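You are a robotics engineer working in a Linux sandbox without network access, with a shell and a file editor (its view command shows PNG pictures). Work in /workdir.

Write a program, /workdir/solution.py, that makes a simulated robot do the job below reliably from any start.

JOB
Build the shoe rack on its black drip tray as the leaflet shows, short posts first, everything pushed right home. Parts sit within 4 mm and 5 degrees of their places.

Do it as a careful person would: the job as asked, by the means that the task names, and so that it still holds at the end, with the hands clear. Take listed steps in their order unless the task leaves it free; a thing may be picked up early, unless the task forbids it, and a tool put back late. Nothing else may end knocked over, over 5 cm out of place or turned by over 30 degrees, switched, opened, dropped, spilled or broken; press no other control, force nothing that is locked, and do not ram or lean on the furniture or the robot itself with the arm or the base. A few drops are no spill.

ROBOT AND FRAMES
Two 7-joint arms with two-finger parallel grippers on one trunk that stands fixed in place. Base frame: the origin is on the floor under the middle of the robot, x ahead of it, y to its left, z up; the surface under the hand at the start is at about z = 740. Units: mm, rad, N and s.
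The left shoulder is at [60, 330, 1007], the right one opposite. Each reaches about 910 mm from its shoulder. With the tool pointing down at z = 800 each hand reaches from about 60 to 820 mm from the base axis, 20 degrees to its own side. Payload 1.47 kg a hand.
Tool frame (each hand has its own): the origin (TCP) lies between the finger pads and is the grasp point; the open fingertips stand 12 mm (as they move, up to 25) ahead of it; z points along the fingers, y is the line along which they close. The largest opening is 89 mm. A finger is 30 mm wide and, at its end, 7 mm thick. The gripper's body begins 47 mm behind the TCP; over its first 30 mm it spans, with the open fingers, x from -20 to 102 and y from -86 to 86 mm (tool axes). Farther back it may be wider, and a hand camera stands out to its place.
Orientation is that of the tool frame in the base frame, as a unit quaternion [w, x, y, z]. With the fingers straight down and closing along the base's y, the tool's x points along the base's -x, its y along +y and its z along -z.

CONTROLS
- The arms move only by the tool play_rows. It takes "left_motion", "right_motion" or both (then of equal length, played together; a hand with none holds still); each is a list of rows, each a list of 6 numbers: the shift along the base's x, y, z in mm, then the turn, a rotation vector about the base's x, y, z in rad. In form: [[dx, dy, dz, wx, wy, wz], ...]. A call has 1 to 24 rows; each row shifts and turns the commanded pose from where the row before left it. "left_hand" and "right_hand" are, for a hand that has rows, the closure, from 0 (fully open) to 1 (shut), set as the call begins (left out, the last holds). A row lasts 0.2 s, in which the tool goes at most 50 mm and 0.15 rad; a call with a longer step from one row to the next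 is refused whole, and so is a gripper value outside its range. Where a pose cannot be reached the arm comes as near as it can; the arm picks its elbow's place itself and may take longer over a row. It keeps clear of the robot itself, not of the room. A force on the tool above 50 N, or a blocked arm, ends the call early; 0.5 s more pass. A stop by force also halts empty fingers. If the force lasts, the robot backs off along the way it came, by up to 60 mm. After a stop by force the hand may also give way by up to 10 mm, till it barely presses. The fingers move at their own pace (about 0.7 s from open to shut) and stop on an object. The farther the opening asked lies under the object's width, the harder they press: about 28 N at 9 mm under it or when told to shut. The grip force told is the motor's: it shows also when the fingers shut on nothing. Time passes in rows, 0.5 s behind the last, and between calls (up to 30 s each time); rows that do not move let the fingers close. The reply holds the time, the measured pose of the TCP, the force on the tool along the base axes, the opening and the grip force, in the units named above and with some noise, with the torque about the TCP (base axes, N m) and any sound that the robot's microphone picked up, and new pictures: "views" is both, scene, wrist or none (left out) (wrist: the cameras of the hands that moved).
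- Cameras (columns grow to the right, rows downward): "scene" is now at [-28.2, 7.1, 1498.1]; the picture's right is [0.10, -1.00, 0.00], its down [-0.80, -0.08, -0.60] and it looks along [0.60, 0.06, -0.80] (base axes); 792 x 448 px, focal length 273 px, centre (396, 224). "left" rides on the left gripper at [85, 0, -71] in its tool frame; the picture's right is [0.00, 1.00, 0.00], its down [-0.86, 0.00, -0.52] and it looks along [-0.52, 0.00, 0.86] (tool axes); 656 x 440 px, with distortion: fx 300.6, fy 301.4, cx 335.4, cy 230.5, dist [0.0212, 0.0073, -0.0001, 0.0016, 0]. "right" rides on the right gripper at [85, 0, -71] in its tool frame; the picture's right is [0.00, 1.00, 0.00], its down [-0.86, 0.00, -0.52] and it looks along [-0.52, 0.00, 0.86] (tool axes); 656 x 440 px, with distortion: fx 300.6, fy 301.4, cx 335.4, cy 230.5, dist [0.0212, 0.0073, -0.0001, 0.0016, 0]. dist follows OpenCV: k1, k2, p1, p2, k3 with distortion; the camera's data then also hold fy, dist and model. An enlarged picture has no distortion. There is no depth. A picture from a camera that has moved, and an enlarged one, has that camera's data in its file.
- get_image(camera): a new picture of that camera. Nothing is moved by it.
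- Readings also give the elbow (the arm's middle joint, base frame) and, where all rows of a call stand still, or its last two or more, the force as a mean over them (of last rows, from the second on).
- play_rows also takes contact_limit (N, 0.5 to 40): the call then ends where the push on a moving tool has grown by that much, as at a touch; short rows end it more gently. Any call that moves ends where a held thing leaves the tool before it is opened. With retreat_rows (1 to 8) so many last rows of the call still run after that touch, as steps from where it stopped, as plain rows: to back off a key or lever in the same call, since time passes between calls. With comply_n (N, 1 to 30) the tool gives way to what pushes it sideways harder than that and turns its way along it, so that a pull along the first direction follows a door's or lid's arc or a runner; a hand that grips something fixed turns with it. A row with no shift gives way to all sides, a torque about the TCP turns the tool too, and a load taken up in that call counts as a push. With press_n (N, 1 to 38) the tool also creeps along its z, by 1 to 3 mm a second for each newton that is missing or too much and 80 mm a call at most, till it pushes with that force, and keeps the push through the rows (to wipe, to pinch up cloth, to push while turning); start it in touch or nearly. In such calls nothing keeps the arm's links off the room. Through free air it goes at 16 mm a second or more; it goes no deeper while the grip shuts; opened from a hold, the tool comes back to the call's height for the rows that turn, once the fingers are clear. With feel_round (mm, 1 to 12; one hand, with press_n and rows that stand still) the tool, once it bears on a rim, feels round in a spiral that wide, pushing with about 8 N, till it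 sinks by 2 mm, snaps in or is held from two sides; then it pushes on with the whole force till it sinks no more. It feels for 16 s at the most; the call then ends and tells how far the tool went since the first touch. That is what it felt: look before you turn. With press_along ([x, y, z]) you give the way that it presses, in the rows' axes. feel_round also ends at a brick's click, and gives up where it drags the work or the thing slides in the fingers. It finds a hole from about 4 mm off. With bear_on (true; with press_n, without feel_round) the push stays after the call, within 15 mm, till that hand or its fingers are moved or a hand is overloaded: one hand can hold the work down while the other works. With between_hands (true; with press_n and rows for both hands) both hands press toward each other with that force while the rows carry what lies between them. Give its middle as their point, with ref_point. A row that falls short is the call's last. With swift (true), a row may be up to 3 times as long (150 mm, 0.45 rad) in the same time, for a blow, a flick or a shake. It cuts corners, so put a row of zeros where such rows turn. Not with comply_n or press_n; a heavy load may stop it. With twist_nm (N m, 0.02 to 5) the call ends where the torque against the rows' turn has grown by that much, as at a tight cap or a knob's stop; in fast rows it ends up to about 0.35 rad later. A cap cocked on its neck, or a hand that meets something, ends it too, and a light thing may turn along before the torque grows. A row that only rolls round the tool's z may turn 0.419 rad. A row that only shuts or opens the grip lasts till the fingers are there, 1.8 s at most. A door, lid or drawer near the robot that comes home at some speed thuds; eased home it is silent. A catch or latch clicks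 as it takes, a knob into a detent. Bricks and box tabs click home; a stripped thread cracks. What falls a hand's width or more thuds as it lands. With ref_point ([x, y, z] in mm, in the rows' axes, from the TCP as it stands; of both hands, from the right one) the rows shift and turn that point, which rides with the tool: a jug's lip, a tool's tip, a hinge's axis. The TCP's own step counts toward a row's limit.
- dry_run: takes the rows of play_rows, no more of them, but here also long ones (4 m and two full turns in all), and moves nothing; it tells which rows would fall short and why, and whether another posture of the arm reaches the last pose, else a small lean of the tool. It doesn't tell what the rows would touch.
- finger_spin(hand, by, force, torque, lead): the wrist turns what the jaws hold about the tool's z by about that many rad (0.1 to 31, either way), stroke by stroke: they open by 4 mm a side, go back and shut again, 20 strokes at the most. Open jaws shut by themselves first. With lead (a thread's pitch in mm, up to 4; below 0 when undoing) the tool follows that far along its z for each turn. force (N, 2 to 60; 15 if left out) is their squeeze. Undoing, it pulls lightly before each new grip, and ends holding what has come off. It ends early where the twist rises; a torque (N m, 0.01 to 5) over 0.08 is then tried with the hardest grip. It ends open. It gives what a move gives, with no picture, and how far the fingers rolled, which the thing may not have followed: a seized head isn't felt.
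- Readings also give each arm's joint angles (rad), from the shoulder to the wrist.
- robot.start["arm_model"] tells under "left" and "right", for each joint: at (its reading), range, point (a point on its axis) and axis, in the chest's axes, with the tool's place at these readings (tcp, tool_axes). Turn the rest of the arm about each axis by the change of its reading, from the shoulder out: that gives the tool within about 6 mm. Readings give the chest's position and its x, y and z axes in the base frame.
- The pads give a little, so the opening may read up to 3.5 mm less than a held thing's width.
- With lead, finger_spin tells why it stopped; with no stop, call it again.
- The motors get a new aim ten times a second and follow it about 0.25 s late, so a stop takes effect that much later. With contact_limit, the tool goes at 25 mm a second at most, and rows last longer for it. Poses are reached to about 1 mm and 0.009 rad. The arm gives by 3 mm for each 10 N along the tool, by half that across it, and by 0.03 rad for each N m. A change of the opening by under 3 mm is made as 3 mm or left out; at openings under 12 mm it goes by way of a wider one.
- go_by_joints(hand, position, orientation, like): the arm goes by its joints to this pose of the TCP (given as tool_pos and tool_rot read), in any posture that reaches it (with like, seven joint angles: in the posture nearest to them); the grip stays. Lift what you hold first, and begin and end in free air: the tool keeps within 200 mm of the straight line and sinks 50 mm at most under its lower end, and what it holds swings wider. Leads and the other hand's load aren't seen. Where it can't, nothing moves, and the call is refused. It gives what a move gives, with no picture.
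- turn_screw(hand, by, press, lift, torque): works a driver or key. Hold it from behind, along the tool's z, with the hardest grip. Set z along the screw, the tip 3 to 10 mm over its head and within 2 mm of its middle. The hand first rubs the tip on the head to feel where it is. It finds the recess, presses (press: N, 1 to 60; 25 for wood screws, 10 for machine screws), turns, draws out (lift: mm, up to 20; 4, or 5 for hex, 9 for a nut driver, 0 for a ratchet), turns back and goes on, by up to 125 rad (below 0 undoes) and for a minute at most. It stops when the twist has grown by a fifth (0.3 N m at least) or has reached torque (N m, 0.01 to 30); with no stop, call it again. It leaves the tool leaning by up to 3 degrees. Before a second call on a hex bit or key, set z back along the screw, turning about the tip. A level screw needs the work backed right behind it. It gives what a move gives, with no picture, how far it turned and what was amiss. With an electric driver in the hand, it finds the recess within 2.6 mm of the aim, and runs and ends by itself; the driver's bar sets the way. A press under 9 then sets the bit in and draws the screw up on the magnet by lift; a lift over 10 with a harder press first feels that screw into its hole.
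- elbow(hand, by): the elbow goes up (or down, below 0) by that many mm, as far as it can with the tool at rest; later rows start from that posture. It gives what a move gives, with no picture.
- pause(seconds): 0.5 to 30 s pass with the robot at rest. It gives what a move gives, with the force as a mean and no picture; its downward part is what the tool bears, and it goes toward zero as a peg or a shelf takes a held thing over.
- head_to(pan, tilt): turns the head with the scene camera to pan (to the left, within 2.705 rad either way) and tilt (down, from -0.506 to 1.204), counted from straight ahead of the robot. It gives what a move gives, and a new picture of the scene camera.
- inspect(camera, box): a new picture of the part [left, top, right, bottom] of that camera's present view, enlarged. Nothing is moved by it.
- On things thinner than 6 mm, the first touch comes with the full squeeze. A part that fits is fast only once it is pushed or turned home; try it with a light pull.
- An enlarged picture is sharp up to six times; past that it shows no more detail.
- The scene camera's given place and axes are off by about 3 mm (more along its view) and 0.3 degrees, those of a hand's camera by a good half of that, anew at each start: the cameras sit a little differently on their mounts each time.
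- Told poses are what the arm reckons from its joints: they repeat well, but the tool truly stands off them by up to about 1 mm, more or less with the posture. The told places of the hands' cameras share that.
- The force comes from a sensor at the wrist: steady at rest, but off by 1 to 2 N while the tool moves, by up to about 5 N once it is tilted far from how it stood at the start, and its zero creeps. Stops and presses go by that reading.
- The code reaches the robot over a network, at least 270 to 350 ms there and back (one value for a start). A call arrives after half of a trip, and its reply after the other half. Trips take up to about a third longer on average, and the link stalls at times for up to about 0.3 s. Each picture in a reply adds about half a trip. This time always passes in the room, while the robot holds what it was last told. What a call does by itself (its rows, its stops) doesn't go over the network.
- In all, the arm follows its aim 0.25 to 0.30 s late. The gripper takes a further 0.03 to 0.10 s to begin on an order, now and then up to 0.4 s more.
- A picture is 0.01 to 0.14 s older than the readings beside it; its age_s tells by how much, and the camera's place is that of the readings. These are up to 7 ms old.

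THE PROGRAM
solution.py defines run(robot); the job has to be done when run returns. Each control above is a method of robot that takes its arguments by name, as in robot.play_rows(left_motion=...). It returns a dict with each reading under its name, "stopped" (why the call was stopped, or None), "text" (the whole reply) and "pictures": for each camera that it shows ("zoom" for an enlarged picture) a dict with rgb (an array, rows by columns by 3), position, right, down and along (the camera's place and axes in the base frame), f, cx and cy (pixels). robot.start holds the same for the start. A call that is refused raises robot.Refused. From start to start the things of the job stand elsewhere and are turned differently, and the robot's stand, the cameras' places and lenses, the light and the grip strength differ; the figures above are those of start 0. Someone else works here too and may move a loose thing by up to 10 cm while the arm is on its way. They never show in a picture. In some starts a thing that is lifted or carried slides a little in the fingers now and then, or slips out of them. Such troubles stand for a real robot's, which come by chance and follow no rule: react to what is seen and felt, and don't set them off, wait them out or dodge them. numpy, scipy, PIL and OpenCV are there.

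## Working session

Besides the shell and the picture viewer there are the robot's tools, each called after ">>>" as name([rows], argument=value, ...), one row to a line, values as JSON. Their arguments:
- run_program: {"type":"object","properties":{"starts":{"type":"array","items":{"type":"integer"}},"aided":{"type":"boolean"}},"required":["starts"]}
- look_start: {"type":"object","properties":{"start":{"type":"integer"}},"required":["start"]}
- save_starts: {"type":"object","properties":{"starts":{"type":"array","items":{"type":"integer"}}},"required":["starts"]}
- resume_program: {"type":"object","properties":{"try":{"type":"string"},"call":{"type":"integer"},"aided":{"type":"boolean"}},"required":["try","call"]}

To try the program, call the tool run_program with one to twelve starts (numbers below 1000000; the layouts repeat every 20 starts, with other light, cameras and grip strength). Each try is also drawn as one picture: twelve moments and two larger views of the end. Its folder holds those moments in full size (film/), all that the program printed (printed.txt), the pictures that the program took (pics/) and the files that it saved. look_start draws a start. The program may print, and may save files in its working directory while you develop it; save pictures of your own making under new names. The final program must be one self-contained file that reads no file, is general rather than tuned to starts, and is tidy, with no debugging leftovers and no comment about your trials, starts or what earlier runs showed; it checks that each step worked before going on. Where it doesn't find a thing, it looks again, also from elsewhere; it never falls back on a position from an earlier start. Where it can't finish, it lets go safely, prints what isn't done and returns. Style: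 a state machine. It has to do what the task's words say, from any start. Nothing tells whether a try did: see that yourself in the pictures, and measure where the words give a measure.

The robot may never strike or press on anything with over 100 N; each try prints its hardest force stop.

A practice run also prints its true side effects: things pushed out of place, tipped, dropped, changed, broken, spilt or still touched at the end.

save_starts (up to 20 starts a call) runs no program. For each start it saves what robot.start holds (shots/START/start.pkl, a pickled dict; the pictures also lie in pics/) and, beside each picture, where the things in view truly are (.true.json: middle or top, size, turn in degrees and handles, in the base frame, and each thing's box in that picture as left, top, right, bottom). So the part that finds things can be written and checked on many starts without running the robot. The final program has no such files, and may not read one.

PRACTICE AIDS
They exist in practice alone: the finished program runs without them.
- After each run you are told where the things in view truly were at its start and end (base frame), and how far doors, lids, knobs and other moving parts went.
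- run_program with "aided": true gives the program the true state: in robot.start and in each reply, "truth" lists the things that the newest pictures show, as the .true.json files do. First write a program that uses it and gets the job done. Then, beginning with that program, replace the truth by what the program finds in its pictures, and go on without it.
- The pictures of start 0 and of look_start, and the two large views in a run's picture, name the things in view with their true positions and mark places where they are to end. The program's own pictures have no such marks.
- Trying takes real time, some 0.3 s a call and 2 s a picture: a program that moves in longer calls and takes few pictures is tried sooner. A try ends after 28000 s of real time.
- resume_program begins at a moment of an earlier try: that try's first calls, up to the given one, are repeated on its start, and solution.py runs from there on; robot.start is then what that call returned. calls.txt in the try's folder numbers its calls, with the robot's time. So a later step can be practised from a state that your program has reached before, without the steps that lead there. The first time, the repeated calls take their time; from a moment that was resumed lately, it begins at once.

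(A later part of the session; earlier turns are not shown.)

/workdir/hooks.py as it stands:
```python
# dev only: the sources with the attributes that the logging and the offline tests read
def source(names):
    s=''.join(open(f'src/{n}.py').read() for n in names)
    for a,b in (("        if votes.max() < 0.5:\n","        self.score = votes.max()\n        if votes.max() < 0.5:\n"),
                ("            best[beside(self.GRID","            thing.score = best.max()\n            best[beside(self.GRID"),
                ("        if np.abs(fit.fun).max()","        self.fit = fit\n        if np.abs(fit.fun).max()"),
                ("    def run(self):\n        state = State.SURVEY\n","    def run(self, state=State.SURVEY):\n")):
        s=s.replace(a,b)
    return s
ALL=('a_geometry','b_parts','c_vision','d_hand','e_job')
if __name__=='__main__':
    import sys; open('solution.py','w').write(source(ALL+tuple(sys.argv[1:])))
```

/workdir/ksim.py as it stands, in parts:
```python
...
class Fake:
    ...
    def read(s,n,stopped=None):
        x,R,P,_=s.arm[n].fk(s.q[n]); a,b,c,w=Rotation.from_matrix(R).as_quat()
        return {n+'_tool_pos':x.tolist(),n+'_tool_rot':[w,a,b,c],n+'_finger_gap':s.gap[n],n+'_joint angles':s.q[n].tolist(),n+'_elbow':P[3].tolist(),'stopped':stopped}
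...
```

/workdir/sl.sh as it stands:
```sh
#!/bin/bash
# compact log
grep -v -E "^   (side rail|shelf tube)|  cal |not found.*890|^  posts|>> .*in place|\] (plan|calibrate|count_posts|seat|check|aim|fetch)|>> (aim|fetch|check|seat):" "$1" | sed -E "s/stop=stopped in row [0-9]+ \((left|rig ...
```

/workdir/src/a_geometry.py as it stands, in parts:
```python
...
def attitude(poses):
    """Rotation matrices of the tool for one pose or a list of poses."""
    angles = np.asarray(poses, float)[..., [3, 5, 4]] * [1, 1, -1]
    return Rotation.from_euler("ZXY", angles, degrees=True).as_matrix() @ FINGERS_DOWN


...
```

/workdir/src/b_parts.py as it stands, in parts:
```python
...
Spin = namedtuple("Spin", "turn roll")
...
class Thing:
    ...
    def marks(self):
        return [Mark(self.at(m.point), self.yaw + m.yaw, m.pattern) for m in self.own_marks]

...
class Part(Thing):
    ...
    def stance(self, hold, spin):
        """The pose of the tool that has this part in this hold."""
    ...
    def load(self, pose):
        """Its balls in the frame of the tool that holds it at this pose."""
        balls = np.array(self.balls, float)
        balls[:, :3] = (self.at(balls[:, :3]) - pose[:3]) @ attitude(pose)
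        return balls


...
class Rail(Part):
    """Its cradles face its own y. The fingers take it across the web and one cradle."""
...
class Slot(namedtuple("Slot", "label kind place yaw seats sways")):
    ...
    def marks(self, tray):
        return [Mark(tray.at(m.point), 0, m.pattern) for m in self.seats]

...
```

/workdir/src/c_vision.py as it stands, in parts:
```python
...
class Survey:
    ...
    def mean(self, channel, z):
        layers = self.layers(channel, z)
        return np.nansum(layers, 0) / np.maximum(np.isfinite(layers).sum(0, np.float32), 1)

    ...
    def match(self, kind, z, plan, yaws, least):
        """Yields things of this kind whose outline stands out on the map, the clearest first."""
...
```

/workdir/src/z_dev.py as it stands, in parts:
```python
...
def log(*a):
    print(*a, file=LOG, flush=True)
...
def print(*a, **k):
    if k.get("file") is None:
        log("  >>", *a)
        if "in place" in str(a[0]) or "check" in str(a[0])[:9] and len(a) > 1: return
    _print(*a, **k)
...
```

```bash
cd /workdir && ls runs | grep 019 && ls runs/019_start217 runs/019_start217/film && python3 fin.py $(ls -d runs/019_*) 2>&1 | tail -40; cat mont.py slides.py
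```

```text
019_start201
019_start203
019_start204
019_start205
019_start207
019_start210
019_start213
019_start217
019_start218
019_start219
runs/019_start217:
calls.txt
film
film.png
log.txt
pics
printed.txt
snaps.pkl
solution.py
trace.pkl

runs/019_start217/film:
00_0s.png
01_41s.png
02_87s.png
03_150s.png
04_211s.png
05_296s.png
06_411s.png
07_571s.png
08_745s.png
09_920s.png
10_1076s.png
11_1205s.png
runs/019_start201 frsp:0,0,0/0 flsp:1,0,0/0 nrsp:0,0,0/0 nlsp:1,1,0/0 lrr:0,1,0/0 llr:1,0,0/0 lmt:1,-1,0/ frlp:0,0,0/0 fllp:1,-1,0/1 nrlp:0,0,0/0 nllp:1,0,0/0 urr:0,1,0/0 ulr:1,-2,0/1 umt:1,-1,0/ unt:1,-1,0/
runs/019_start203 frsp:0,0,0/0 flsp:0,0,0/0 nrsp:-1,0,0/0 nlsp:-1,-1,0/0 lrr:0,0,0/1 llr:-1,0,0/1 frlp:0,1,0/1 fllp:-1,-1,0/1 nrlp:0,1,0/1 nllp:-1,-2,0/1 urr:-1,3,22/0
runs/019_start204 frsp:-2,0,0/0 flsp:1,0,0/0 nrsp:-2,0,0/0 nlsp:1,0,0/0 lrr:-1,0,0/0 llr:1,0,0/0 lft:-1,-1,0/ lmt:0,0,0/ lnt:0,1,0/ frlp:-2,0,0/0 fllp:1,-1,0/0 nrlp:-2,0,0/0 nllp:1,0,0/0 urr:-1,0,0/0 ulr:0,-1,0/1
runs/019_start205 frsp:2,1,0/0 flsp:-1,1,0/0 nrsp:2,-1,0/0 nlsp:-1,-1,0/0 lrr:2,1,0/0 llr:-1,0,0/0 frlp:1,1,0/0 fllp:-1,0,0/0 nrlp:1,-1,0/0 nllp:-1,-1,0/0 urr:1,0,0/0 ulr:-1,-1,0/1 uft:0,0,0/ umt:0,-1,0/ unt:1,0,0/
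runs/019_start207 frsp:0,0,0/0 flsp:0,0,0/0 nrsp:0,-1,0/0 nlsp:0,0,0/0 lrr:0,0,0/0 llr:0,-1,0/0 lmt:0,0,0/ frlp:0,0,0/0 fllp:0,-1,0/0 nrlp:0,-1,0/0 nllp:0,-1,0/0 urr:0,1,0/0 ulr:0,-1,0/0 uft:-1,0,0/ unt:1,0,0/
runs/019_start210 frsp:1,0,0/0 flsp:-1,0,0/0 nrsp:1,0,0/0 nlsp:0,-1,0/0 lrr:0,0,0/0 llr:0,0,0/0 frlp:0,0,0/0 fllp:-1,-1,0/0 nrlp:0,0,0/0 nllp:-1,0,0/0 urr:0,0,0/0 ulr:-1,0,0/1 uft:0,0,0/ umt:-1,0,0/ unt:-1,0,0/
runs/019_start213 frsp:-1,0,0/0 flsp:1,0,0/0 nrsp:-1,0,0/0 nlsp:1,0,0/0 lrr:-1,0,0/0 llr:0,0,0/0 frlp:-1,0,0/0 fllp:1,-1,0/0 nrlp:-1,0,0/0 nllp:1,0,0/0 urr:-1,0,0/0 ulr:0,0,0/0 uft:0,0,0/ umt:0,0,0/ unt:-1,1,0/
runs/019_start217 frsp:-2,-1,0/0 flsp:1,-1,0/0 nrsp:-1,0,0/0 nlsp:1,0,0/0 lrr:-1,-1,0/0 llr:2,-1,0/0 lnt:0,-1,0/ frlp:-2,-1,0/0 fllp:2,-2,0/0 nrlp:-1,0,0/1 nllp:2,0,0/0 urr:-1,-1,0/0 ulr:2,-2,0/1 uft:0,-1,0/ umt:1,-1,0/
runs/019_start218 frsp:-1,-1,0/0 flsp:0,-1,0/0 nrsp:-1,0,0/0 nlsp:1,0,0/0 lrr:-1,0,0/0 llr:1,-1,0/0 lft:0,-1,0/ frlp:-1,-1,0/0 fllp:1,-2,0/0 nrlp:-1,0,0/1 nllp:1,-1,0/0 urr:-1,-1,0/0 ulr:1,-2,0/1 uft:1,-2,0/ unt:1,-2,0/
runs/019_start219 frsp:1,1,0/0 flsp:0,0,0/0 nrsp:0,0,0/0 nlsp:0,0,0/0 lrr:0,0,0/0 llr:-1,0,0/0 frlp:1,1,0/0 fllp:-1,-1,0/0 nrlp:0,0,0/0 nllp:0,0,0/0 urr:0,0,0/0 ulr:0,0,0/1 uft:0,1,0/ umt:0,0,0/ unt:-1,0,0/
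import sys,cv2,numpy as np
def mont(files,out,cols=2,scale=1.0):
    ims=[cv2.imread(f) if isinstance(f,str) else f for f in files]
    H=max(i.shape[0] for i in ims);W=max(i.shape[1] for i in ims)
    o=[]
    for f,i in zip(files,ims):
        c=np.zeros((H,W,3),np.uint8);c[:i.shape[0],:i.shape[1]]=i
        if isinstance(f,str): cv2.putText(c,f.split('/')[-1][:-4],(4,14),0,.5,(0,0,255),1)
        o.append(c)
    while len(o)%cols:o.append(np.zeros_like(o[0]))
    m=np.vstack([np.hstack(o[k:k+cols]) for k in range(0,len(o),cols)])
    if scale!=1:m=cv2.resize(m,None,fx=scale,fy=scale,interpolation=cv2.INTER_AREA if scale<1 else cv2.INTER_CUBIC)
    cv2.imwrite(out,m)
if __name__=='__main__':
    mont(sys.argv[4:],sys.argv[1],int(sys.argv[2]),float(sys.argv[3]))
# in-hand motion of every carried part (aided runs), in the tool frame
import sys,pickle,hooks; exec(hooks.source(hooks.ALL[:2]))
def carries(run):
    T=pickle.load(open(f'runs/{run}/trace.pkl','rb')); out=[]; cur=None
    for k,t in enumerate(T):
        if not t['load']:
            cur=None; continue
        if cur is None: cur=[T[k-1]]; out.append(cur)
        cur.append(t)
    return out
def track(c):
    o=[]; last=None
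    for t in c:
        L=[x for x in t['truth'] or [] if 'tray' not in x['name']]
        if not L or t['control']=='inspect': continue
        R=attitude(t['pose']); rel=[((np.array(x['centre'])-t['pose'][:3])@R,x) for x in L]
        if last is None:
            r,x=min(rel,key=lambda r:np.linalg.norm(r[0]*[1,4,1])); name=x['name']; first=r
            if abs(r[1])>8 or np.linalg.norm(r)>70 or abs(c[1]['gap']-(26 if 'rail' in name else 16))>3: return []
        else:
            rel=[r for r in rel if r[1]['name']==name]
            if not rel: continue
            r,x=min(rel,key=lambda r:np.linalg.norm(r[0]-last))
            if np.linalg.norm(r-last)>25: continue
        last=r; o.append((t,r-first,x))
    return o
if __name__=='__main__':
  for run in sys.argv[2:]:
    run=run.replace('runs/','')
    for c in carries(run):
        o=track(c); free=[e for e in o if e[0]['state']!='seat' or abs((e[0]['force'] or [0,0,0])[2])<2.5]
        if free and max(np.linalg.norm(e[1]) for e in free)>float(sys.argv[1]):
            s=[]; last=np.zeros(3)
            for t,d,x in o:
                if np.linalg.norm(d-last)>1.7: s.append(f"#{t['n']}{t['state'][0]}({t['clock']-c[0]['clock']:.0f}s){d.round().astype(int).tolist()}t{x.get('tilt')}".replace(' ','')); last=d
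            print(run[4:],o[0][2]['name'],'tilt%.0f grip %s'%(c[0]['pose'][4],c[1]['grip']),*s[:7])
```

```bash
cd /workdir && python3 mont.py tmp/f19.png 4 0.5 $(for r in runs/019_*; do ls $r/film/11_*; done) && python3 slides.py 2.8 $(ls -d runs/01[6-9]_*) | cut -c1-220
```

```text
start4 side rail tilt-12 grip 27.8 #199a(9s)[3,-2,0]t0 #200a(11s)[2,-3,-1]t0 #202a(18s)[2,0,0]t24 #205s(26s)[3,-2,-1]t3
start4 side rail tilt-12 grip 27.7 #494s(20s)[1,-3,-1]t7
start12 side rail tilt25 grip 27.8 #201s(8s)[3,0,1]t0
start0 side rail tilt25 grip 28.1 #199a(9s)[0,-1,3]t0
start0 side rail tilt-12 grip 27.9 #501s(24s)[-1,2,0]t2
start2 side rail tilt25 grip 27.9 #196a(8s)[-2,1,3]t0
start2 side rail tilt25 grip 28.1 #238s(12s)[-1,-1,2]t1
start2 side rail tilt37 grip 27.8 #572s(15s)[-3,0,3]t0
start203 side rail tilt25 grip 28.4 #231a(3s)[-1,1,3]t0
start203 side rail tilt25 grip 28.3 #495a(11s)[-6,0,9]t0 #508p(54s)[-7,0,12]t1
start205 side rail tilt25 grip 27.7 #542a(3s)[-4,-1,6]t0 #543a(5s)[-4,0,9]t1 #562p(82s)[-4,-1,6]t0
start219 side rail tilt25 grip 10.3 #198f(1s)[-7,0,17]t0 #199a(3s)[-8,-9,17]t3
start219 side rail tilt37 grip 21.7 #267a(8s)[-3,-2,4]t1
start219 side rail tilt37 grip 22.0 #562a(9s)[-1,-1,2]t0
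start219 side rail tilt25 grip 22.1 #604a(10s)[-2,1,0]t0 #607a(14s)[-3,0,3]t0
```

View /workdir/tmp/f19.png

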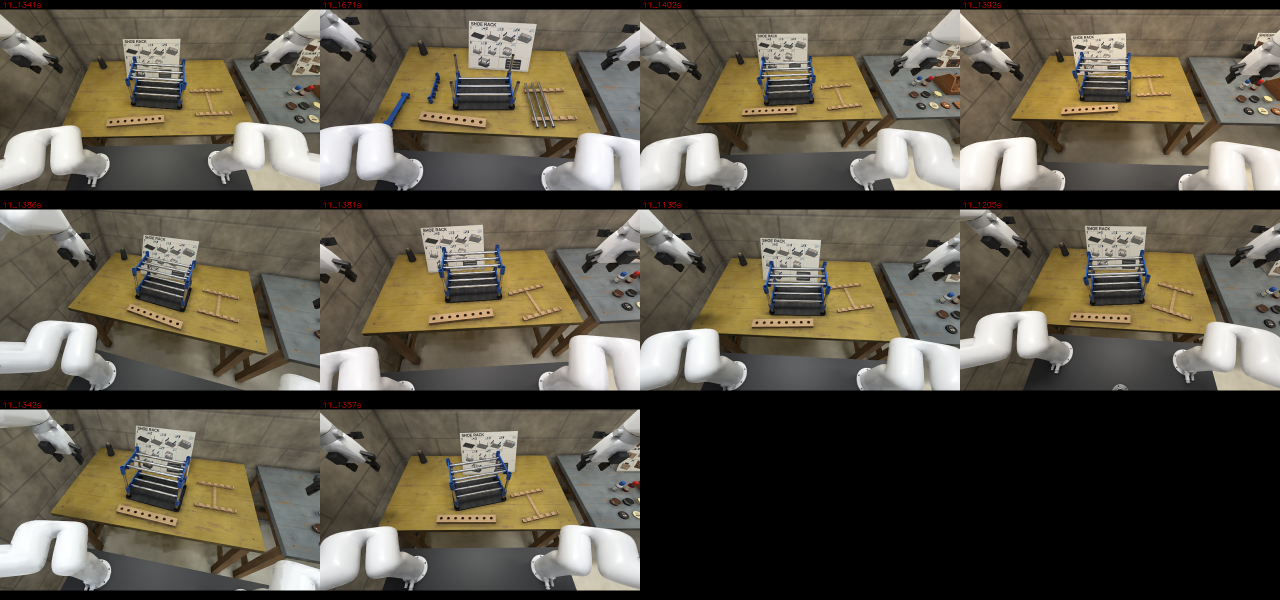

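```bash
cd /workdir && cat > tr.py <<'EOF'
# tr.py RUN a b [name] : per-call pose, grip and the truth of the nearest such thing
import sys,pickle,numpy as np
T=pickle.load(open(f'runs/{sys.argv[1]}/trace.pkl','rb')); a,b=int(sys.argv[2]),int(sys.argv[3]); name=sys.argv[4] if len(sys.argv)>4 else 'rail'
for t in T:
    if a<=t['n']<=b:
        L=[x for x in t['truth'] or [] if name in x['name']]
        x=min(L,key=lambda x:np.linalg.norm(np.array(x['centre'])-t['pose'][:3])) if L else None
        print(t['n'],t['state'][:5],t['control'][:5],'%.1f'%t['clock'],np.round(t['pose'],1).tolist(),'gap',t['gap'],'g',t['grip'],'F',t['force'],x and (x['centre'],x.get('yaw'),x.get('tilt')))
EOF
python3 tr.py 019_start203 486 516; ./sl.sh runs/019_start203/log.txt | grep -A22 "#494\|#495" | head -50
```

```text
486 fetch inspe 864.0 [454.1, 470.0, 820.8, -2.8, 30.0, -0.3] gap 88.7 g None F None ([397.0, 478.0, 762.0], 87.0, 0)
487 fetch play_ 866.0 [454.0, 469.9, 820.9, -2.9, 30.2, -0.3] gap 32.8 g 0.0 F [0.4, 0.0, 0.2] ([397.0, 478.0, 762.0], 87.0, 0)
488 fetch play_ 867.5 [392.2, 482.6, 822.2, -3.3, 25.1, 0.3] gap 32.8 g 0.0 F [0.3, -0.3, 0.1] ([397.0, 478.0, 762.0], 87.0, 0)
489 fetch play_ 868.6 [392.1, 484.0, 822.1, -2.9, 25.0, -0.2] gap 32.8 g 0.0 F [0.6, 0.2, 0.0] ([397.0, 478.0, 762.0], 87.0, 0)
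490 fetch play_ 871.2 [392.0, 483.9, 779.0, -2.9, 25.0, -0.2] gap 32.8 g 0.0 F [0.3, -0.2, 0.2] ([397.0, 478.0, 762.0], 87.0, 0)
491 fetch play_ 872.5 [392.0, 483.9, 779.3, -2.8, 25.0, -0.1] gap 26.0 g 28.0 F [0.3, -0.2, 0.3] ([397.0, 479.0, 762.0], 87.0, 0)
492 fetch play_ 873.6 [391.9, 484.1, 798.1, -2.8, 25.0, -0.1] gap 26.0 g 28.3 F [0.4, 0.1, -0.4] ([397.0, 479.0, 781.0], 87.0, 0)
493 aim play_ 876.2 [392.0, 484.1, 1020.7, -2.9, 25.0, -0.2] gap 26.0 g 28.2 F [0.1, -0.2, -0.8] ([397.0, 479.0, 1004.0], 87.0, 0)
494 aim elbow 877.7 [392.3, 484.2, 1020.7, -2.8, 25.0, -0.1] gap 26.0 g 28.3 F [0.5, -0.3, -0.4] ([397.0, 479.0, 1004.0], 87.0, 0)
495 aim play_ 883.3 [401.9, -204.9, 1020.6, 3.1, 25.1, -0.1] gap 26.0 g 27.5 F [0.0, 0.0, -0.2] ([406.0, -209.0, 993.0], 93.0, 0)
496 aim inspe 883.3 [401.9, -204.9, 1020.6, 3.1, 25.1, -0.1] gap 26.0 g None F None ([406.0, -209.0, 993.0], 93.0, 0)
497 aim play_ 885.0 [402.1, -204.7, 1026.1, 3.0, 25.1, -0.2] gap 26.0 g 27.8 F [0.1, 0.0, -0.2] ([406.0, -209.0, 998.0], 93.0, 0)
498 aim play_ 887.4 [593.2, -94.2, 1025.5, 3.1, 24.7, 0.0] gap 26.0 g 27.6 F [0.4, 0.3, -0.2] ([597.0, -99.0, 998.0], 93.0, 0)
499 aim inspe 887.4 [593.2, -94.2, 1025.5, 3.1, 24.7, 0.0] gap 26.0 g None F None ([597.0, -99.0, 998.0], 93.0, 0)
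500 seat play_ 889.5 [533.0, -140.5, 1026.9, 3.1, 25.1, 0.0] gap 26.0 g 28.1 F [0.4, -0.3, -0.2] ([537.0, -145.0, 999.0], 93.0, 0)
501 seat play_ 890.6 [534.6, -140.1, 1027.1, 3.1, 25.1, 0.0] gap 26.0 g 27.8 F [0.2, -0.2, -0.1] ([539.0, -145.0, 999.0], 93.0, 0)
502 seat play_ 893.0 [533.5, -140.5, 997.9, 2.6, 25.0, 0.0] gap 26.0 g 27.8 F [0.7, -0.3, 0.6] ([538.0, -145.0, 970.0], 93.0, 0)
503 seat play_ 896.3 [534.4, -142.0, 997.8, 2.6, 25.1, -0.5] gap 26.0 g 28.3 F [0.1, 0.1, 8.1] ([538.0, -147.0, 970.0], 93.0, 0)
504 seat play_ 899.5 [534.4, -141.9, 997.8, 2.6, 25.1, -0.5] gap 26.0 g 27.8 F [0.2, 0.1, 7.9] ([538.0, -146.0, 970.0], 93.0, 0)
505 seat play_ 902.8 [534.2, -141.7, 997.8, 2.6, 25.1, -0.5] gap 26.0 g 28.2 F [0.4, -0.2, 6.5] ([538.0, -146.0, 970.0], 93.0, 0)
506 seat play_ 919.9 [535.1, -140.6, 997.5, 2.4, 25.3, -0.4] gap 26.0 g 28.0 F [0.0, 0.0, 7.3] ([539.0, -145.0, 970.0], 93.0, 0)
507 put_b play_ 921.2 [534.4, -139.1, 1020.3, 2.9, 24.8, -0.1] gap 26.0 g 28.2 F [0.5, 0.1, -0.3] ([538.0, -144.0, 992.0], 93.0, 0)
508 put_b play_ 926.3 [392.5, 483.7, 1026.3, -3.2, 25.2, 0.3] gap 26.0 g 27.7 F [0.3, 0.1, -0.2] ([396.0, 479.0, 995.0], 87.0, 1)
509 put_b play_ 927.4 [391.9, 482.5, 1026.4, -3.2, 25.2, -0.2] gap 26.0 g 27.3 F [0.4, 0.1, -0.3] ([396.0, 478.0, 995.0], 87.0, 1)
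510 put_b play_ 935.7 [392.1, 483.2, 834.6, -3.2, 25.2, -0.2] gap 0.0 g 22.4 F [0.4, 0.1, 0.2] ([388.0, 496.0, 758.0], 104.0, 89)
511 surve play_ 937.4 [392.0, 482.9, 834.6, -3.2, 25.2, -0.2] gap 88.7 g 0.1 F [0.3, 0.1, 0.4] ([389.0, 498.0, 757.0], 81.0, 90)
512 surve play_ 940.9 [399.3, 480.7, 1120.4, 0.2, 10.2, -0.2] gap 88.7 g 0.0 F [0.3, 0.3, -0.1] ([389.0, 498.0, 757.0], 81.0, 90)
513 surve go_by 943.0 [400.4, 479.8, 1119.5, 0.2, 10.2, -0.1] gap 88.7 g 0.1 F [0.3, 0.3, 0.2] ([389.0, 498.0, 757.0], 81.0, 90)
514 surve play_ 944.2 [374.5, 493.3, 1120.4, -0.1, 4.8, 0.1] gap 88.7 g 0.0 F [0.5, 0.6, 0.0] ([389.0, 498.0, 757.0], 81.0, 90)
515 surve get_i 944.2 [374.5, 493.3, 1120.4, -0.1, 4.8, 0.1] gap 88.7 g None F None ([389.0, 498.0, 757.0], 81.0, 90)
516 surve play_ 946.9 [375.5, 492.9, 1120.0, -0.2, 43.9, 0.2] gap 88.7 g 0.1 F [0.7, -0.2, 0.0] ([389.0, 498.0, 757.0], 81.0, 90)
    #494 elbow -90: [-126.0,512.0,1152.8] -> [-87.8,582.0,1065.9] moved [0.3,0.1,0.0,0.0,-0.0,0.1] 1.5s
    #496 sight [439.7,-154.1,968.0] off [-0.6,3.4] slant [0.06,-0.3] h 154 score 0.88 tilt 25 pic 107
    #499 sight [635.3,-144.2,968.0] off [-0.7,2.9] slant [0.03,0.34] h 159 score 0.82 tilt 25 pic 108
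  tray [529.7,7.5,740.0] 3.05 goal [538.2,-152.3,970.0]
  set_down at [533.7,-140.3,987.0,2.9,25.0,0.0] shift [-0.5,3.2] yaw -0.1 pinch 0.2
    #502 {cl: 2.5} -> z 997.9 xy [533.5,-140.5] F [0.7,-0.3,0.6] gap 26.0 TOUCH the commanded pose now lies on the row's line,as far along as the tool got rows 5
    #503 {p: 8} -> z 997.8 xy [534.4,-142.0] F [0.1,0.1,8.1] gap 26.0  rows 12
    #504 {p: 8} -> z 997.8 xy [534.4,-141.9] F [0.2,0.1,7.9] gap 26.0  rows 12
    #505 {p: 8} -> z 997.8 xy [534.2,-141.7] F [0.4,-0.2,6.5] gap 26.0  rows 12
    #506 TEXT the left tool went since the first touch: [0.8,1.1,-0.1] [0.182,0.719,1.07,1.384,-1.065,1.288,1.391]
    #506 {p: 8,feel: 4} -> z 997.5 xy [535.1,-140.6] F [0.0,0.0,7.3] gap 26.0  rows 3
  height 10.5 pose off [1.4,-0.3,10.5,-0.5,0.3,-0.4]
  TROUBLE the side rail does not go into its seat
[920s #506] put_back
  set_down at [392.2,483.4,779.0,357.0,25.0,0.0] shift [-109.5,633.2] yaw -6.1 pinch 0.2
    #510 {cl: 2.5} -> z 834.6 xy [392.1,483.2] F [0.4,0.1,0.2] gap 0.0 the held thing left the tool; the commanded pose is now the measured one rows 24
  TROUBLE the part slipped out of the fingers
  >> put_back: the part slipped out of the fingers
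[936s #510] survey
  tray [529.7,7.5,740.0] 3.0515313557051624 holder [336.0,170.0,740.0] 86.0 edge 629.0
   leaflet [744.0,-86.0,740.0] -2.0 0.51
   spool of thread [902.0,484.0,740.0] 0.0 0.62
  move upper right rail left H(180,-12,0) [390.0,510.0,762.0] 171 S(0,0) -> [538.2,-152.3,970.0] S(0,0) 4.1
```

```bash
cd /workdir && python3 tr.py 019_start219 194 206; python3 tr.py 019_start205 538 566
```

```text
194 fetch play_ 361.4 [564.3, 261.8, 822.9, -1.6, 25.3, -0.1] gap 33.6 g 0.0 F [-1.2, 0.6, 0.7] ([568.0, 257.0, 762.0], 88.0, 0)
195 fetch play_ 362.4 [565.6, 263.4, 822.6, -1.9, 24.7, -0.2] gap 33.6 g 0.0 F [-0.9, 0.2, -0.2] ([568.0, 257.0, 762.0], 88.0, 0)
196 fetch play_ 365.1 [565.6, 262.8, 779.3, -2.0, 24.7, -0.1] gap 33.6 g 0.1 F [-0.8, 0.2, 0.1] ([568.0, 257.0, 762.0], 88.0, 0)
197 fetch play_ 366.4 [565.6, 262.8, 779.5, -1.9, 24.7, -0.2] gap 26.0 g 21.8 F [-0.7, 0.3, 0.1] ([568.0, 257.0, 762.0], 88.0, 0)
198 fetch play_ 367.5 [565.0, 262.8, 797.9, -1.9, 24.7, -0.2] gap 26.0 g 10.3 F [-0.7, 0.1, -0.5] ([568.0, 257.0, 762.0], 88.0, 0)
199 aim play_ 369.1 [565.3, 263.2, 866.0, -1.9, 24.6, -0.2] gap 8.0 g 21.8 F [-0.2, -0.4, -0.6] ([568.0, 266.0, 830.0], 87.0, 3)
200 surve play_ 370.8 [565.4, 263.0, 866.3, -1.9, 24.7, -0.2] gap 88.8 g 0.1 F [-0.5, -0.5, 0.4] ([568.0, 260.0, 762.0], 82.0, 0)
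201 surve play_ 374.1 [399.8, 480.3, 1119.7, -0.2, 10.3, 0.1] gap 88.8 g 0.1 F [-0.7, 0.3, -0.1] ([352.0, 469.0, 762.0], -179.0, 0)
202 surve go_by 375.3 [400.0, 480.2, 1120.4, -0.2, 10.2, 0.1] gap 88.8 g 0.0 F [-0.7, -0.2, 0.0] ([352.0, 469.0, 762.0], -179.0, 0)
203 surve play_ 376.6 [417.2, 504.5, 1119.6, 0.3, 4.8, -0.2] gap 88.8 g 0.0 F [-0.6, 0.4, 0.0] ([352.0, 469.0, 762.0], -179.0, 0)
204 surve get_i 376.6 [417.2, 504.5, 1119.6, 0.3, 4.8, -0.2] gap 88.8 g None F None ([352.0, 469.0, 762.0], -179.0, 0)
205 surve play_ 379.4 [416.8, 503.2, 1119.7, -0.1, 44.2, 0.0] gap 88.8 g 0.1 F [-1.0, 0.2, 0.0] ([352.0, 469.0, 762.0], -179.0, 0)
206 surve get_i 379.4 [416.8, 503.2, 1119.7, -0.1, 44.2, 0.0] gap 88.8 g None F None ([352.0, 469.0, 762.0], -179.0, 0)
538 fetch play_ 968.0 [680.9, 415.2, 829.8, 1.8, 24.8, -0.3] gap 32.8 g 0.0 F [0.1, -1.0, -1.8] ([686.0, 419.0, 762.0], -88.0, 0)
539 fetch play_ 970.9 [681.0, 415.0, 778.9, 1.8, 24.7, -0.3] gap 32.8 g 0.0 F [-0.2, -0.5, -1.5] ([686.0, 419.0, 762.0], -88.0, 0)
540 fetch play_ 972.2 [681.0, 415.0, 779.2, 1.8, 24.7, -0.3] gap 26.0 g 28.6 F [0.2, -0.6, -1.2] ([686.0, 419.0, 762.0], -88.0, 0)
541 fetch play_ 973.2 [680.9, 415.4, 798.1, 1.8, 24.7, -0.3] gap 26.0 g 27.7 F [-0.3, -0.5, -1.5] ([686.0, 420.0, 781.0], -88.0, 0)
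542 aim play_ 975.2 [680.9, 415.1, 952.8, 1.8, 24.7, -0.3] gap 26.0 g 27.8 F [0.2, -0.3, -2.3] ([685.0, 420.0, 929.0], -88.0, 0)
543 aim play_ 977.2 [549.1, 331.6, 1019.9, -0.2, 25.1, 0.0] gap 26.0 g 28.0 F [0.2, -0.6, -2.1] ([554.0, 336.0, 993.0], -90.0, 1)
544 aim inspe 977.2 [549.1, 331.6, 1019.9, -0.2, 25.1, 0.0] gap 26.0 g None F None ([554.0, 336.0, 993.0], -90.0, 1)
545 aim play_ 979.9 [746.1, 329.8, 1019.8, -0.8, 25.3, 0.1] gap 26.0 g 27.8 F [-0.3, -0.5, -1.4] ([751.0, 334.0, 993.0], -91.0, 1)
546 aim inspe 979.9 [746.1, 329.8, 1019.8, -0.8, 25.3, 0.1] gap 26.0 g None F None ([751.0, 335.0, 993.0], -91.0, 1)
547 seat play_ 981.4 [745.5, 330.2, 1025.8, -0.8, 25.3, -0.0] gap 26.0 g 27.6 F [0.0, -0.3, -1.6] ([750.0, 335.0, 999.0], -91.0, 1)
548 seat play_ 982.8 [683.8, 274.0, 1026.5, -0.2, 25.0, 0.0] gap 26.0 g 28.1 F [-0.1, -1.0, -1.5] ([688.0, 279.0, 1000.0], -90.0, 0)
549 seat play_ 983.9 [685.1, 272.6, 1026.2, -0.8, 25.0, 0.1] gap 26.0 g 27.9 F [0.1, -1.0, -1.6] ([690.0, 277.0, 999.0], -91.0, 0)
550 seat play_ 986.2 [685.0, 273.1, 997.1, -0.8, 24.8, 0.1] gap 26.0 g 27.8 F [0.0, -0.8, -1.1] ([689.0, 277.0, 970.0], -91.0, 0)
551 seat play_ 989.5 [684.8, 272.2, 996.6, -0.9, 25.0, 0.1] gap 26.0 g 28.3 F [0.2, -0.1, 8.5] ([690.0, 277.0, 970.0], -91.0, 0)
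552 seat play_ 992.7 [684.5, 272.5, 996.6, -0.8, 25.1, 0.1] gap 26.0 g 27.7 F [0.1, 0.0, 7.0] ([689.0, 277.0, 970.0], -91.0, 0)
553 seat play_ 996.0 [684.7, 271.8, 996.6, -0.8, 25.1, 0.1] gap 26.0 g 27.9 F [0.1, 0.0, 7.1] ([690.0, 276.0, 970.0], -91.0, 0)
554 seat play_ 1013.0 [685.6, 272.9, 996.7, -0.9, 25.2, -0.0] gap 26.0 g 27.8 F [-0.2, -0.2, 6.1] ([690.0, 277.0, 970.0], -91.0, 0)
555 put_b play_ 1014.3 [685.0, 273.7, 1020.6, -0.4, 25.1, -0.0] gap 26.0 g 28.0 F [-0.1, -0.9, -1.8] ([690.0, 278.0, 994.0], -91.0, 0)
556 put_b play_ 1016.1 [681.8, 414.2, 1027.4, 1.7, 24.8, 0.2] gap 26.0 g 28.0 F [-0.4, -1.1, -1.5] ([686.0, 419.0, 1000.0], -88.0, 1)
557 put_b play_ 1017.1 [680.7, 414.6, 1026.3, 1.7, 24.7, 0.2] gap 26.0 g 28.0 F [-0.2, -0.4, -1.5] ([685.0, 419.0, 999.0], -88.0, 1)
558 put_b play_ 1027.9 [681.2, 415.1, 788.9, 1.8, 25.3, 0.1] gap 26.0 g 28.6 F [0.0, -0.7, -0.8] ([686.0, 420.0, 762.0], -88.0, 0)
559 put_b play_ 1031.2 [682.6, 414.6, 789.0, 1.8, 25.5, 0.2] gap 26.0 g 28.0 F [-1.6, 0.0, 6.9] ([687.0, 419.0, 762.0], -88.0, 0)
560 put_b play_ 1034.4 [683.3, 414.0, 788.6, 1.7, 25.7, 0.1] gap 26.0 g 27.2 F [0.4, -0.6, 7.5] ([688.0, 419.0, 762.0], -88.0, 0)
561 put_b play_ 1037.6 [683.2, 413.1, 788.5, 1.7, 25.3, -0.3] gap 26.0 g 28.0 F [1.8, -1.1, 6.7] ([688.0, 418.0, 762.0], -88.0, 0)
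562 put_b play_ 1054.7 [683.3, 413.9, 786.7, 2.7, 25.3, -0.0] gap 26.0 g 28.0 F [-1.3, -0.4, 6.1] ([687.0, 419.0, 762.0], -87.0, 0)
563 put_b play_ 1056.4 [683.1, 413.9, 786.7, 2.7, 25.3, -0.0] gap 33.2 g 0.1 F [0.2, -0.3, -1.2] ([687.0, 419.0, 762.0], -87.0, 0)
564 surve play_ 1057.6 [682.2, 415.6, 816.1, 2.0, 25.1, 0.0] gap 33.2 g 0.1 F [-0.1, -0.3, -1.3] ([687.0, 419.0, 762.0], -87.0, 0)
565 surve play_ 1059.2 [683.0, 414.7, 815.8, 1.9, 25.0, 0.1] gap 88.8 g 0.1 F [-0.1, -0.3, -0.9] ([687.0, 419.0, 762.0], -87.0, 0)
566 surve play_ 1062.7 [399.2, 479.8, 1120.3, 0.2, 10.0, 0.1] gap 88.8 g 0.0 F [-0.3, 0.0, -0.7] ([687.0, 419.0, 762.0], -87.0, 0)
```

```bash
cd /workdir && ./sl.sh runs/019_start218/log.txt | grep -B16 -A2 "does not go into" | cut -c1-150; for s in 204 207; do ./sl.sh runs/019_start$s/log.txt | grep -B7 -A1 "does not get above" | cut -c1-200; done
```

```text
  move upper right rail left H(180,0,0) [582.0,462.0,762.0] 180 S(0,0) -> [591.4,-0.8,970.0] S(0,0) 3.0
    #477 sight [681.1,463.7,784.0] off [1.1,1.7] slant [0.03,-0.01] h 136 score 0.79 tilt 30 pic 105
    #479 sight [485.2,463.5,784.0] off [1.2,1.5] slant [0.02,-0.01] h 136 score 0.77 tilt 30 pic 106
    #484 {cl: 6} -> z 774.9 xy [584.0,453.9] F [0.9,-0.9,0.8] gap 32.8  rows 6
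  part was [583.1,463.6,762.0] 180.0 gap 26.0
    #490 sight [494.5,13.8,968.0] off [0.3,2.1] slant [-0.26,-0.35] h 126 score 0.77 tilt 0 pic 107
    #493 sight [688.5,-11.1,968.0] off [-0.1,2.3] slant [-0.26,-0.01] h 168 score 0.56 tilt 30 pic 108
  tray [611.8,157.8,740.0] -7.33 goal [591.4,-0.8,970.0]
  set_down at [592.6,10.3,982.5,172.7,0.0,0.0] shift [-0.2,2.2] yaw 0.0 pinch 0.5
    #496 {cl: 2.5} -> z 1002.0 xy [593.1,9.6] F [1.1,-1.2,0.6] gap 26.0 TOUCH the commanded pose now lies on the row's line,as far along as the tool g
    #497 {p: 8} -> z 996.6 xy [592.6,8.7] F [0.6,-1.2,7.3] gap 26.0  rows 12
    #498 {p: 8} -> z 996.3 xy [592.8,8.5] F [0.0,-1.5,7.7] gap 26.0  rows 12
    #499 {p: 8} -> z 996.1 xy [592.5,8.6] F [0.0,-1.0,7.9] gap 26.0  rows 12
    #500 TEXT the left tool went since the first touch: [-2.6,1.0,-1.1] [-0.199,1.131,1.651,1.203,-1.185,1.777,-2.25]
    #500 {p: 8,feel: 4} -> z 995.1 xy [589.8,9.7] F [-0.4,-2.0,7.9] gap 26.0  rows 3
  height 12.6 pose off [-2.8,-0.6,12.6,-2.5,-0.9,0.6]
  TROUBLE the side rail does not go into its seat
[911s #500] put_back
  set_down at [583.1,454.6,774.5,360.0,0.0,0.0] shift [-67.5,459.6] yaw -172.6 pinch 0.5
    #215 sight [718.7,-92.8,838.0] off [0.4,-0.3] slant [-0.18,-0.02] h 135 score 0.74 tilt 30 pic 55
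    #217 sight [718.1,-92.3,838.0] off [-0.1,0.2] slant [0.17,-0.02] h 135 score 0.81 tilt 15 pic 56
  >>    check [ 0.2 -0.   1.5]
  truth ('side rail',[0.7,4.6,0.0],92.0,{'tilt': 0})
  move lower left rail left H(180,25,0) [682.0,592.0,762.0] 195 S(0,0) -> [610.4,224.3,816.0] S(0,0) 0.1
    #221 sight [772.4,618.9,784.0] off [-4.2,1.5] slant [0.03,-0.01] h 137 score 0.77 tilt 30 pic 57
    #223 sight [584.6,563.4,784.0] off [-2.7,-3.2] slant [0.02,0.02] h 138 score 0.78 tilt 31 pic 58
  TROUBLE the left arm does not get above its goal
[444s #227] survey
    #252 sight [580.2,335.6,838.0] off [0.5,-0.0] slant [0.19,-0.01] h 135 score 0.83 tilt 25 pic 63
    #255 sight [580.0,335.3,838.0] off [0.4,-0.3] slant [-0.14,0.02] h 161 score 0.82 tilt 30 pic 64
  >>    check [ 0.4 -0.2 -0.4]
  truth ('side rail',[-2.2,-4.9,0.0],-96.0,{'tilt': 0})
  move lower far tube left H(0,25,0) [658.0,-116.0,760.0] -6 S(0,-12) -> [721.0,160.7,820.0] S(180,12) 1.6
    #260 sight [505.3,-100.7,760.0] off [1.5,-0.9] slant [0.02,0.01] h 268 score 0.83 tilt 30 pic 65
    #262 sight [813.8,-130.4,760.0] off [1.7,1.8] slant [-0.11,0.15] h 183 score 0.83 tilt 25 pic 66
  TROUBLE the left arm does not get above its goal
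[499s #265] survey
```

```bash
cd /workdir && python3 tr.py 019_start218 485 501 | cut -c1-170; python3 tr.py 019_start218 488 497 long | awk '{print $1, $(NF-4),$(NF-3),$(NF-2),$(NF-1),$NF}' | tr '\n' ';'; echo; python3 tr.py 019_start204 222 228| cut -c1-170;  python3 tr.py 019_start207 261 266 tube| cut -c1-170; grep -A3 "#22[3-7] " runs/019_start204/log.txt | grep TEXT | cut -c1-400;  grep "#26[2-5] " runs/019_start207/log.txt | grep -E "TEXT|elbow" | cut -c1-400; ls runs/019_start218/pics | sed -n '210,220p' | tr '\n' ' '
```

```text
485 fetch play_ 856.5 [584.2, 453.7, 774.9, 0.1, 0.1, -0.1] gap 26.0 g 28.0 F [1.3, -1.3, 1.2] ([582.0, 458.0, 762.0], -90.0, 0)
486 fetch play_ 857.6 [584.3, 454.3, 793.2, 0.2, -0.1, -0.2] gap 26.0 g 27.6 F [1.3, -1.1, 0.4] ([582.0, 458.0, 781.0], -90.0, 0)
487 aim play_ 860.0 [584.0, 453.9, 1019.4, 0.1, -0.2, -0.2] gap 26.0 g 27.3 F [0.9, -1.1, 0.3] ([582.0, 458.0, 1006.0], -90.0, 0)
488 aim play_ 865.7 [592.7, 64.6, 1019.6, -148.0, 0.1, 0.1] gap 26.0 g 28.1 F [0.9, -1.0, 0.3] ([597.0, 62.0, 1007.0], 122.0, 0)
489 aim play_ 868.5 [546.6, -37.8, 1022.0, -187.3, 0.1, 0.0] gap 26.0 g 28.3 F [1.1, -1.4, 0.6] ([548.0, -43.0, 1009.0], 83.0, 0)
490 aim inspe 868.5 [546.6, -37.8, 1022.0, -187.3, 0.1, 0.0] gap 26.0 g None F None ([548.0, -43.0, 1009.0], 83.0, 0)
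491 aim play_ 870.3 [546.9, -37.5, 1030.9, -187.3, 0.1, 0.1] gap 26.0 g 28.5 F [0.9, -1.5, 0.1] ([548.0, -42.0, 1018.0], 83.0, 0)
492 aim play_ 875.4 [646.8, 26.5, 1031.0, -97.5, 30.2, -0.2] gap 26.0 g 28.6 F [0.4, -1.6, 0.6] ([650.0, 21.0, 1019.0], 172.0, 30)
493 aim inspe 875.4 [646.8, 26.5, 1031.0, -97.5, 30.2, -0.2] gap 26.0 g None F None ([650.0, 21.0, 1019.0], 172.0, 30)
494 seat play_ 881.1 [592.2, 10.9, 1023.8, -187.2, -0.0, 0.2] gap 26.0 g 28.0 F [1.0, -1.2, 0.7] ([594.0, 6.0, 1011.0], 83.0, 0)
495 seat play_ 882.2 [592.2, 9.2, 1023.6, -187.2, -0.0, 0.2] gap 26.0 g 27.6 F [1.0, -1.1, 0.4] ([594.0, 4.0, 1011.0], 83.0, 0)
496 seat play_ 884.3 [593.1, 9.6, 1002.0, -187.2, 0.1, 0.2] gap 26.0 g 27.5 F [1.1, -1.2, 0.6] ([594.0, 4.0, 989.0], 83.0, 1)
497 seat play_ 887.6 [592.6, 8.7, 996.6, -187.5, -1.1, 0.4] gap 26.0 g 28.2 F [0.6, -1.2, 7.3] ([594.0, 4.0, 984.0], 82.0, 4)
498 seat play_ 891.0 [592.8, 8.5, 996.3, -187.3, -0.8, 0.5] gap 26.0 g 27.4 F [0.0, -1.5, 7.7] ([594.0, 3.0, 984.0], 82.0, 4)
499 seat play_ 894.3 [592.5, 8.6, 996.1, -187.3, -0.9, 0.4] gap 26.0 g 27.8 F [0.0, -1.0, 7.9] ([594.0, 4.0, 984.0], 82.0, 4)
500 seat play_ 911.4 [589.8, 9.7, 995.1, -189.8, -0.9, 0.6] gap 26.0 g 28.3 F [-0.4, -2.0, 7.9] ([591.0, 5.0, 983.0], 80.0, 4)
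501 put_b play_ 912.5 [589.9, 11.3, 1017.3, -189.8, 0.0, -0.1] gap 26.0 g 27.8 F [0.8, -1.1, 0.1] ([591.0, 6.0, 1005.0], 80.0, 4)
488 ([493.0, 14.0, 893.0], -102.0, 1);489 ([493.0, 14.0, 893.0], -102.0, 1);490 ([493.0, 14.0, 893.0], -102.0, 1);491 ([493.0, 14.0, 893.0], -102.0, 1);492 ([688.0, -11.0, 893.0], -133.0, 1);493 ([688.0, -11.0, 893.0], -133.0, 1);494 ([688.0, -11.0, 893.0], -133.0, 1);495 ([688.0, -11.0, 893.0], -133.0, 1);496 ([688.0, -11.0, 893.0], -133.0, 1);497 ([688.0, -12.0, 893.0], -133.0, 0);
222 fetch play_ 435.9 [551.9, 557.3, 814.3, 15.1, 30.6, 0.2] gap 88.9 g 0.1 F [-0.2, -0.2, 0.0] ([551.0, 462.0, 762.0], -101.0, 0)
223 fetch inspe 435.9 [551.9, 557.3, 814.3, 15.1, 30.6, 0.2] gap 88.9 g None F None ([551.0, 462.0, 762.0], -101.0, 0)
224 fetch play_ 438.1 [552.0, 557.4, 814.3, 15.1, 30.3, 0.2] gap 32.8 g 0.1 F [-0.1, -0.5, 0.1] ([551.0, 462.0, 762.0], -101.0, 0)
225 fetch play_ 439.2 [551.8, 557.0, 829.8, 15.1, 30.3, 0.2] gap 32.8 g 0.1 F [-0.3, -0.1, -0.1] ([551.0, 462.0, 762.0], -101.0, 0)
226 fetch play_ 441.8 [677.2, 583.8, 830.8, 16.4, 25.0, -0.2] gap 32.8 g 0.1 F [-0.5, -0.1, 0.0] ([682.0, 586.0, 762.0], -74.0, 0)
227 fetch play_ 443.8 [678.3, 579.6, 830.7, 16.4, 25.1, 0.2] gap 32.8 g 0.1 F [-0.2, -0.4, 0.0] ([682.0, 586.0, 762.0], -74.0, 0)
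228 surve play_ 445.5 [678.4, 579.6, 830.8, 16.4, 25.1, 0.2] gap 88.4 g 0.1 F [-0.2, -0.2, -0.1] ([682.0, 586.0, 762.0], -74.0, 0)
261 fetch play_ 492.3 [742.8, -118.6, 843.2, -5.9, 24.9, -11.9] gap 88.5 g 0.0 F [1.1, -0.2, -0.5] ([658.0, -115.0, 760.0], -6.0, 9)
262 fetch inspe 492.3 [742.8, -118.6, 843.2, -5.9, 24.9, -11.9] gap 88.5 g None F None ([658.0, -115.0, 760.0], -6.0, 9)
263 fetch play_ 494.4 [742.4, -119.2, 844.0, -5.9, 25.0, -11.9] gap 34.5 g 0.1 F [1.2, 0.0, -0.4] ([658.0, -115.0, 760.0], -6.0, 9)
264 fetch play_ 496.7 [656.5, -112.8, 816.4, -5.5, 25.0, -12.1] gap 34.5 g 0.0 F [1.3, -0.6, -0.3] ([658.0, -115.0, 760.0], -6.0, 9)
265 fetch play_ 498.6 [657.1, -109.0, 815.2, -5.4, 25.1, -12.1] gap 34.5 g 0.0 F [1.7, -0.3, -0.4] ([658.0, -115.0, 760.0], -6.0, 9)
266 surve play_ 499.9 [657.1, -109.3, 816.8, -5.4, 25.1, -12.1] gap 34.5 g 0.0 F [1.4, -0.1, -0.4] ([658.0, -115.0, 760.0], -6.0, 9)
511_zoom.png 521_zoom.json 521_zoom.png 523_zoom.json 523_zoom.png 527_zoom.json 527_zoom.png 529_zoom.json 529_zoom.png 541_zoom.json 541_zoom.png 
```

```bash
cd /workdir && sed -n '224,229p' runs/019_start204/calls.txt | cut -c1-330; grep -n "#49[3]" runs/019_start218/log.txt | head -3; ls runs/019_start218/pics | grep zoom.png | sed -n '95,100p' | tr '\n' ' '; cat sdat.py | head -30
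```

```text
224 438.1 s play_rows
225 439.2 s play_rows
226 441.8 s play_rows
227 443.8 s play_rows
228 445.5 s play_rows
229 449.1 s play_rows
342:    #493 sight [688.5, -11.1, 968.0] off [-0.1, 2.3] slant [-0.26, -0.01] h 168 score 0.56 tilt 30 pic 108
344:[875s #493] seat
527_zoom.png 529_zoom.png 541_zoom.png 544_zoom.png 593_zoom.png 595_zoom.png # survey data sets: groups of 10 full wrist pictures from run folders, with the truth of tubes
import glob,json,pickle,re,os
import hooks; exec(hooks.source(hooks.ALL[:3]))
def pic(f):
    d=json.load(open(f[:-4]+'.json')); d['rgb']=cv2.imread(f)[:,:,::-1]; return Picture(d)
def surveys(run):
    F=sorted((f for f in glob.glob(f'runs/{run}/pics/*.png') if int(os.path.basename(f).split('_')[0])>0),key=lambda f:int(os.path.basename(f).split('_')[0]))
    T=pickle.load(open(f'runs/{run}/trace.pkl','rb')); P=[t for t in T if t['control'] in('inspect','get_image')]; S=[]; last=-99
    for t,f in zip(P,F):
        if t['control']=='get_image':
            if not S or len(S[-1][1])==10 or t['n']>last+6: S.append((t['n'],[]))
            S[-1][1].append(f); last=t['n']
    return [s for s in S if len(s[1])==10]
def looks(run):
    """(file, point, found, score, state, label) of every close look"""
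    F=sorted((f for f in glob.glob(f'runs/{run}/pics/*.png') if int(os.path.basename(f).split('_')[0])>0),key=lambda f:int(os.path.basename(f).split('_')[0]))
    T=pickle.load(open(f'runs/{run}/trace.pkl','rb')); P=[t for t in T if t['control'] in('inspect','get_image')]
    file={t['n']:(f,t) for t,f in zip(P,F)}; out=[]; label=None; yaw=None
    for l in open(f'runs/{run}/log.txt'):
        m=re.match(r'  move (.*?) (left|right) Hold.*?\) \[.*?\] (-?\d+) ',l)
        if m: label=m.group(1)
        m=re.match(r'    #(\d+) (sight|not found) (\[.*?\]).* score ([\d.]+)',l)
        if m and int(m.group(1)) in file:
            f,t=file[int(m.group(1))]; out.append(dict(file=f,point=np.array(eval(m.group(3))),found=m.group(2)=='sight',score=float(m.group(4)),state=t['state'],label=label,truth=t['truth'],run=run))
    return out
def tube_looks(runs):
    D=[]
    for r in runs:
        L=looks(r); tubes=[]
        for t in pickle.load(open(f'runs/{r}/trace.pkl','rb')):
```

```bash
cd /workdir && cat > t_land.py <<'EOF'
import glob,pickle,re,numpy as np,sys
E=[]
for run in sorted(glob.glob(sys.argv[1])):
    T={t['n']:t for t in pickle.load(open(run+'/trace.pkl','rb'))}
    L=open(run+'/log.txt').read().split('\n')
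    for i,l in enumerate(L):
        m=re.match(r'  set_down at (\[.*?\])',l)
        if m:
            g=np.array(eval(m.group(1)))
            n=next((int(re.match(r'    #(\d+)',k).group(1)) for k in L[i+1:i+5] if 'contact_limit' in k),None)
            if n and n-3 in T:
                d=lambda k:(T[k]['pose']-g+180)%360-180
                E.append([d(n-2)[[0,1,3,4,5]],d(n-1)[[0,1,3,4,5]]])
E=np.array(E); print(len(E)); np.set_printoptions(precision=2,suppress=True)
for k in (0,1): print('mean',E[:,k].mean(0),'sd',E[:,k].std(0),'max',np.abs(E[:,k]).max(0))
print('corr',[np.corrcoef(E[:,0,j],E[:,1,j])[0,1].round(2) for j in range(5)])
print(np.percentile(np.linalg.norm(E[:,:,:2],axis=2),[50,90,99],axis=0))
EOF
python3 t_land.py 'runs/01[89]_*'
```

```text
222
mean [ 0.1   0.04  0.01 -0.02 -0.  ] sd [0.52 0.5  0.2  0.2  0.18] max [1.6  1.5  0.51 0.72 0.56]
mean [-0.03 -0.02 -0.03  0.03 -0.01] sd [0.47 0.5  0.2  0.18 0.19] max [1.2  1.3  0.51 0.52 0.76]
corr [np.float64(-0.49), np.float64(-0.5), np.float64(-0.32), np.float64(-0.33), np.float64(-0.31)]
[[0.63 0.57]
 [1.1  1.08]
 [1.5  1.39]]
```

```bash
cd /workdir && cat > t_inhand.py <<'EOF'
import hooks,glob,re,collections; exec(hooks.source(hooks.ALL[:3]))
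use=collections.Counter()
for f in glob.glob('runs/01[6-9]_*/log.txt'):
    for m in re.finditer(r'move .*rail (?:left|right) Hold\(flip=\d+, tilt=(-?\d+), offset=(-?\d+)',open(f).read()): use[int(m.group(1)),int(m.group(2))]+=1
r=Rail((0,0,0),0); V=np.array([[0,1,0],[-.86,0,-.52],[-.52,0,.86]])
for h in r.holds:
    if h.flip: continue
    p=r.stance(h,Spin(0,0)); R=attitude(p); o=[]
    for m in r.marks():
        l=V@((m.point-p[:3])@R-[85,0,-71]); o.append((np.round([335+300*l[0]/l[2],230+301*l[1]/l[2]]).tolist(),round(l[2])))
    print(h,use[h.tilt,h.offset],o)
EOF
python3 t_inhand.py
```

```text
Hold(flip=0, tilt=-12, offset=0) 19 [([351.0, 433.0], 169), ([414.0, -33.0], 34)]
Hold(flip=0, tilt=-12, offset=-60) 0 [([356.0, 395.0], 128), ([-44.0, 3346.0], -7)]
Hold(flip=0, tilt=-12, offset=60) 5 [([348.0, 456.0], 210), ([371.0, 287.0], 75)]
Hold(flip=0, tilt=0, offset=0) 10 [([353.0, 485.0], 148), ([394.0, -52.0], 46)]
Hold(flip=0, tilt=0, offset=-60) 0 [([358.0, 420.0], 117), ([516.0, -1680.0], 15)]
Hold(flip=0, tilt=0, offset=60) 6 [([350.0, 527.0], 179), ([370.0, 263.0], 77)]
Hold(flip=0, tilt=12, offset=0) 8 [([356.0, 529.0], 131), ([376.0, -26.0], 66)]
Hold(flip=0, tilt=12, offset=-60) 0 [([359.0, 428.0], 111), ([393.0, -507.0], 46)]
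Hold(flip=0, tilt=12, offset=60) 0 [([353.0, 604.0], 150), ([366.0, 233.0], 86)]
Hold(flip=0, tilt=25, offset=0) 90 [([359.0, 588.0], 110), ([365.0, 12.0], 89)]
Hold(flip=0, tilt=25, offset=-60) 9 [([361.0, 436.0], 104), ([368.0, -223.0], 83)]
Hold(flip=0, tilt=25, offset=60) 2 [([358.0, 722.0], 117), ([363.0, 215.0], 96)]
Hold(flip=0, tilt=37, offset=0) 24 [([365.0, 657.0], 91), ([359.0, 48.0], 111)]
Hold(flip=0, tilt=37, offset=60) 1 [([367.0, 900.0], 85), ([361.0, 210.0], 105)]
```

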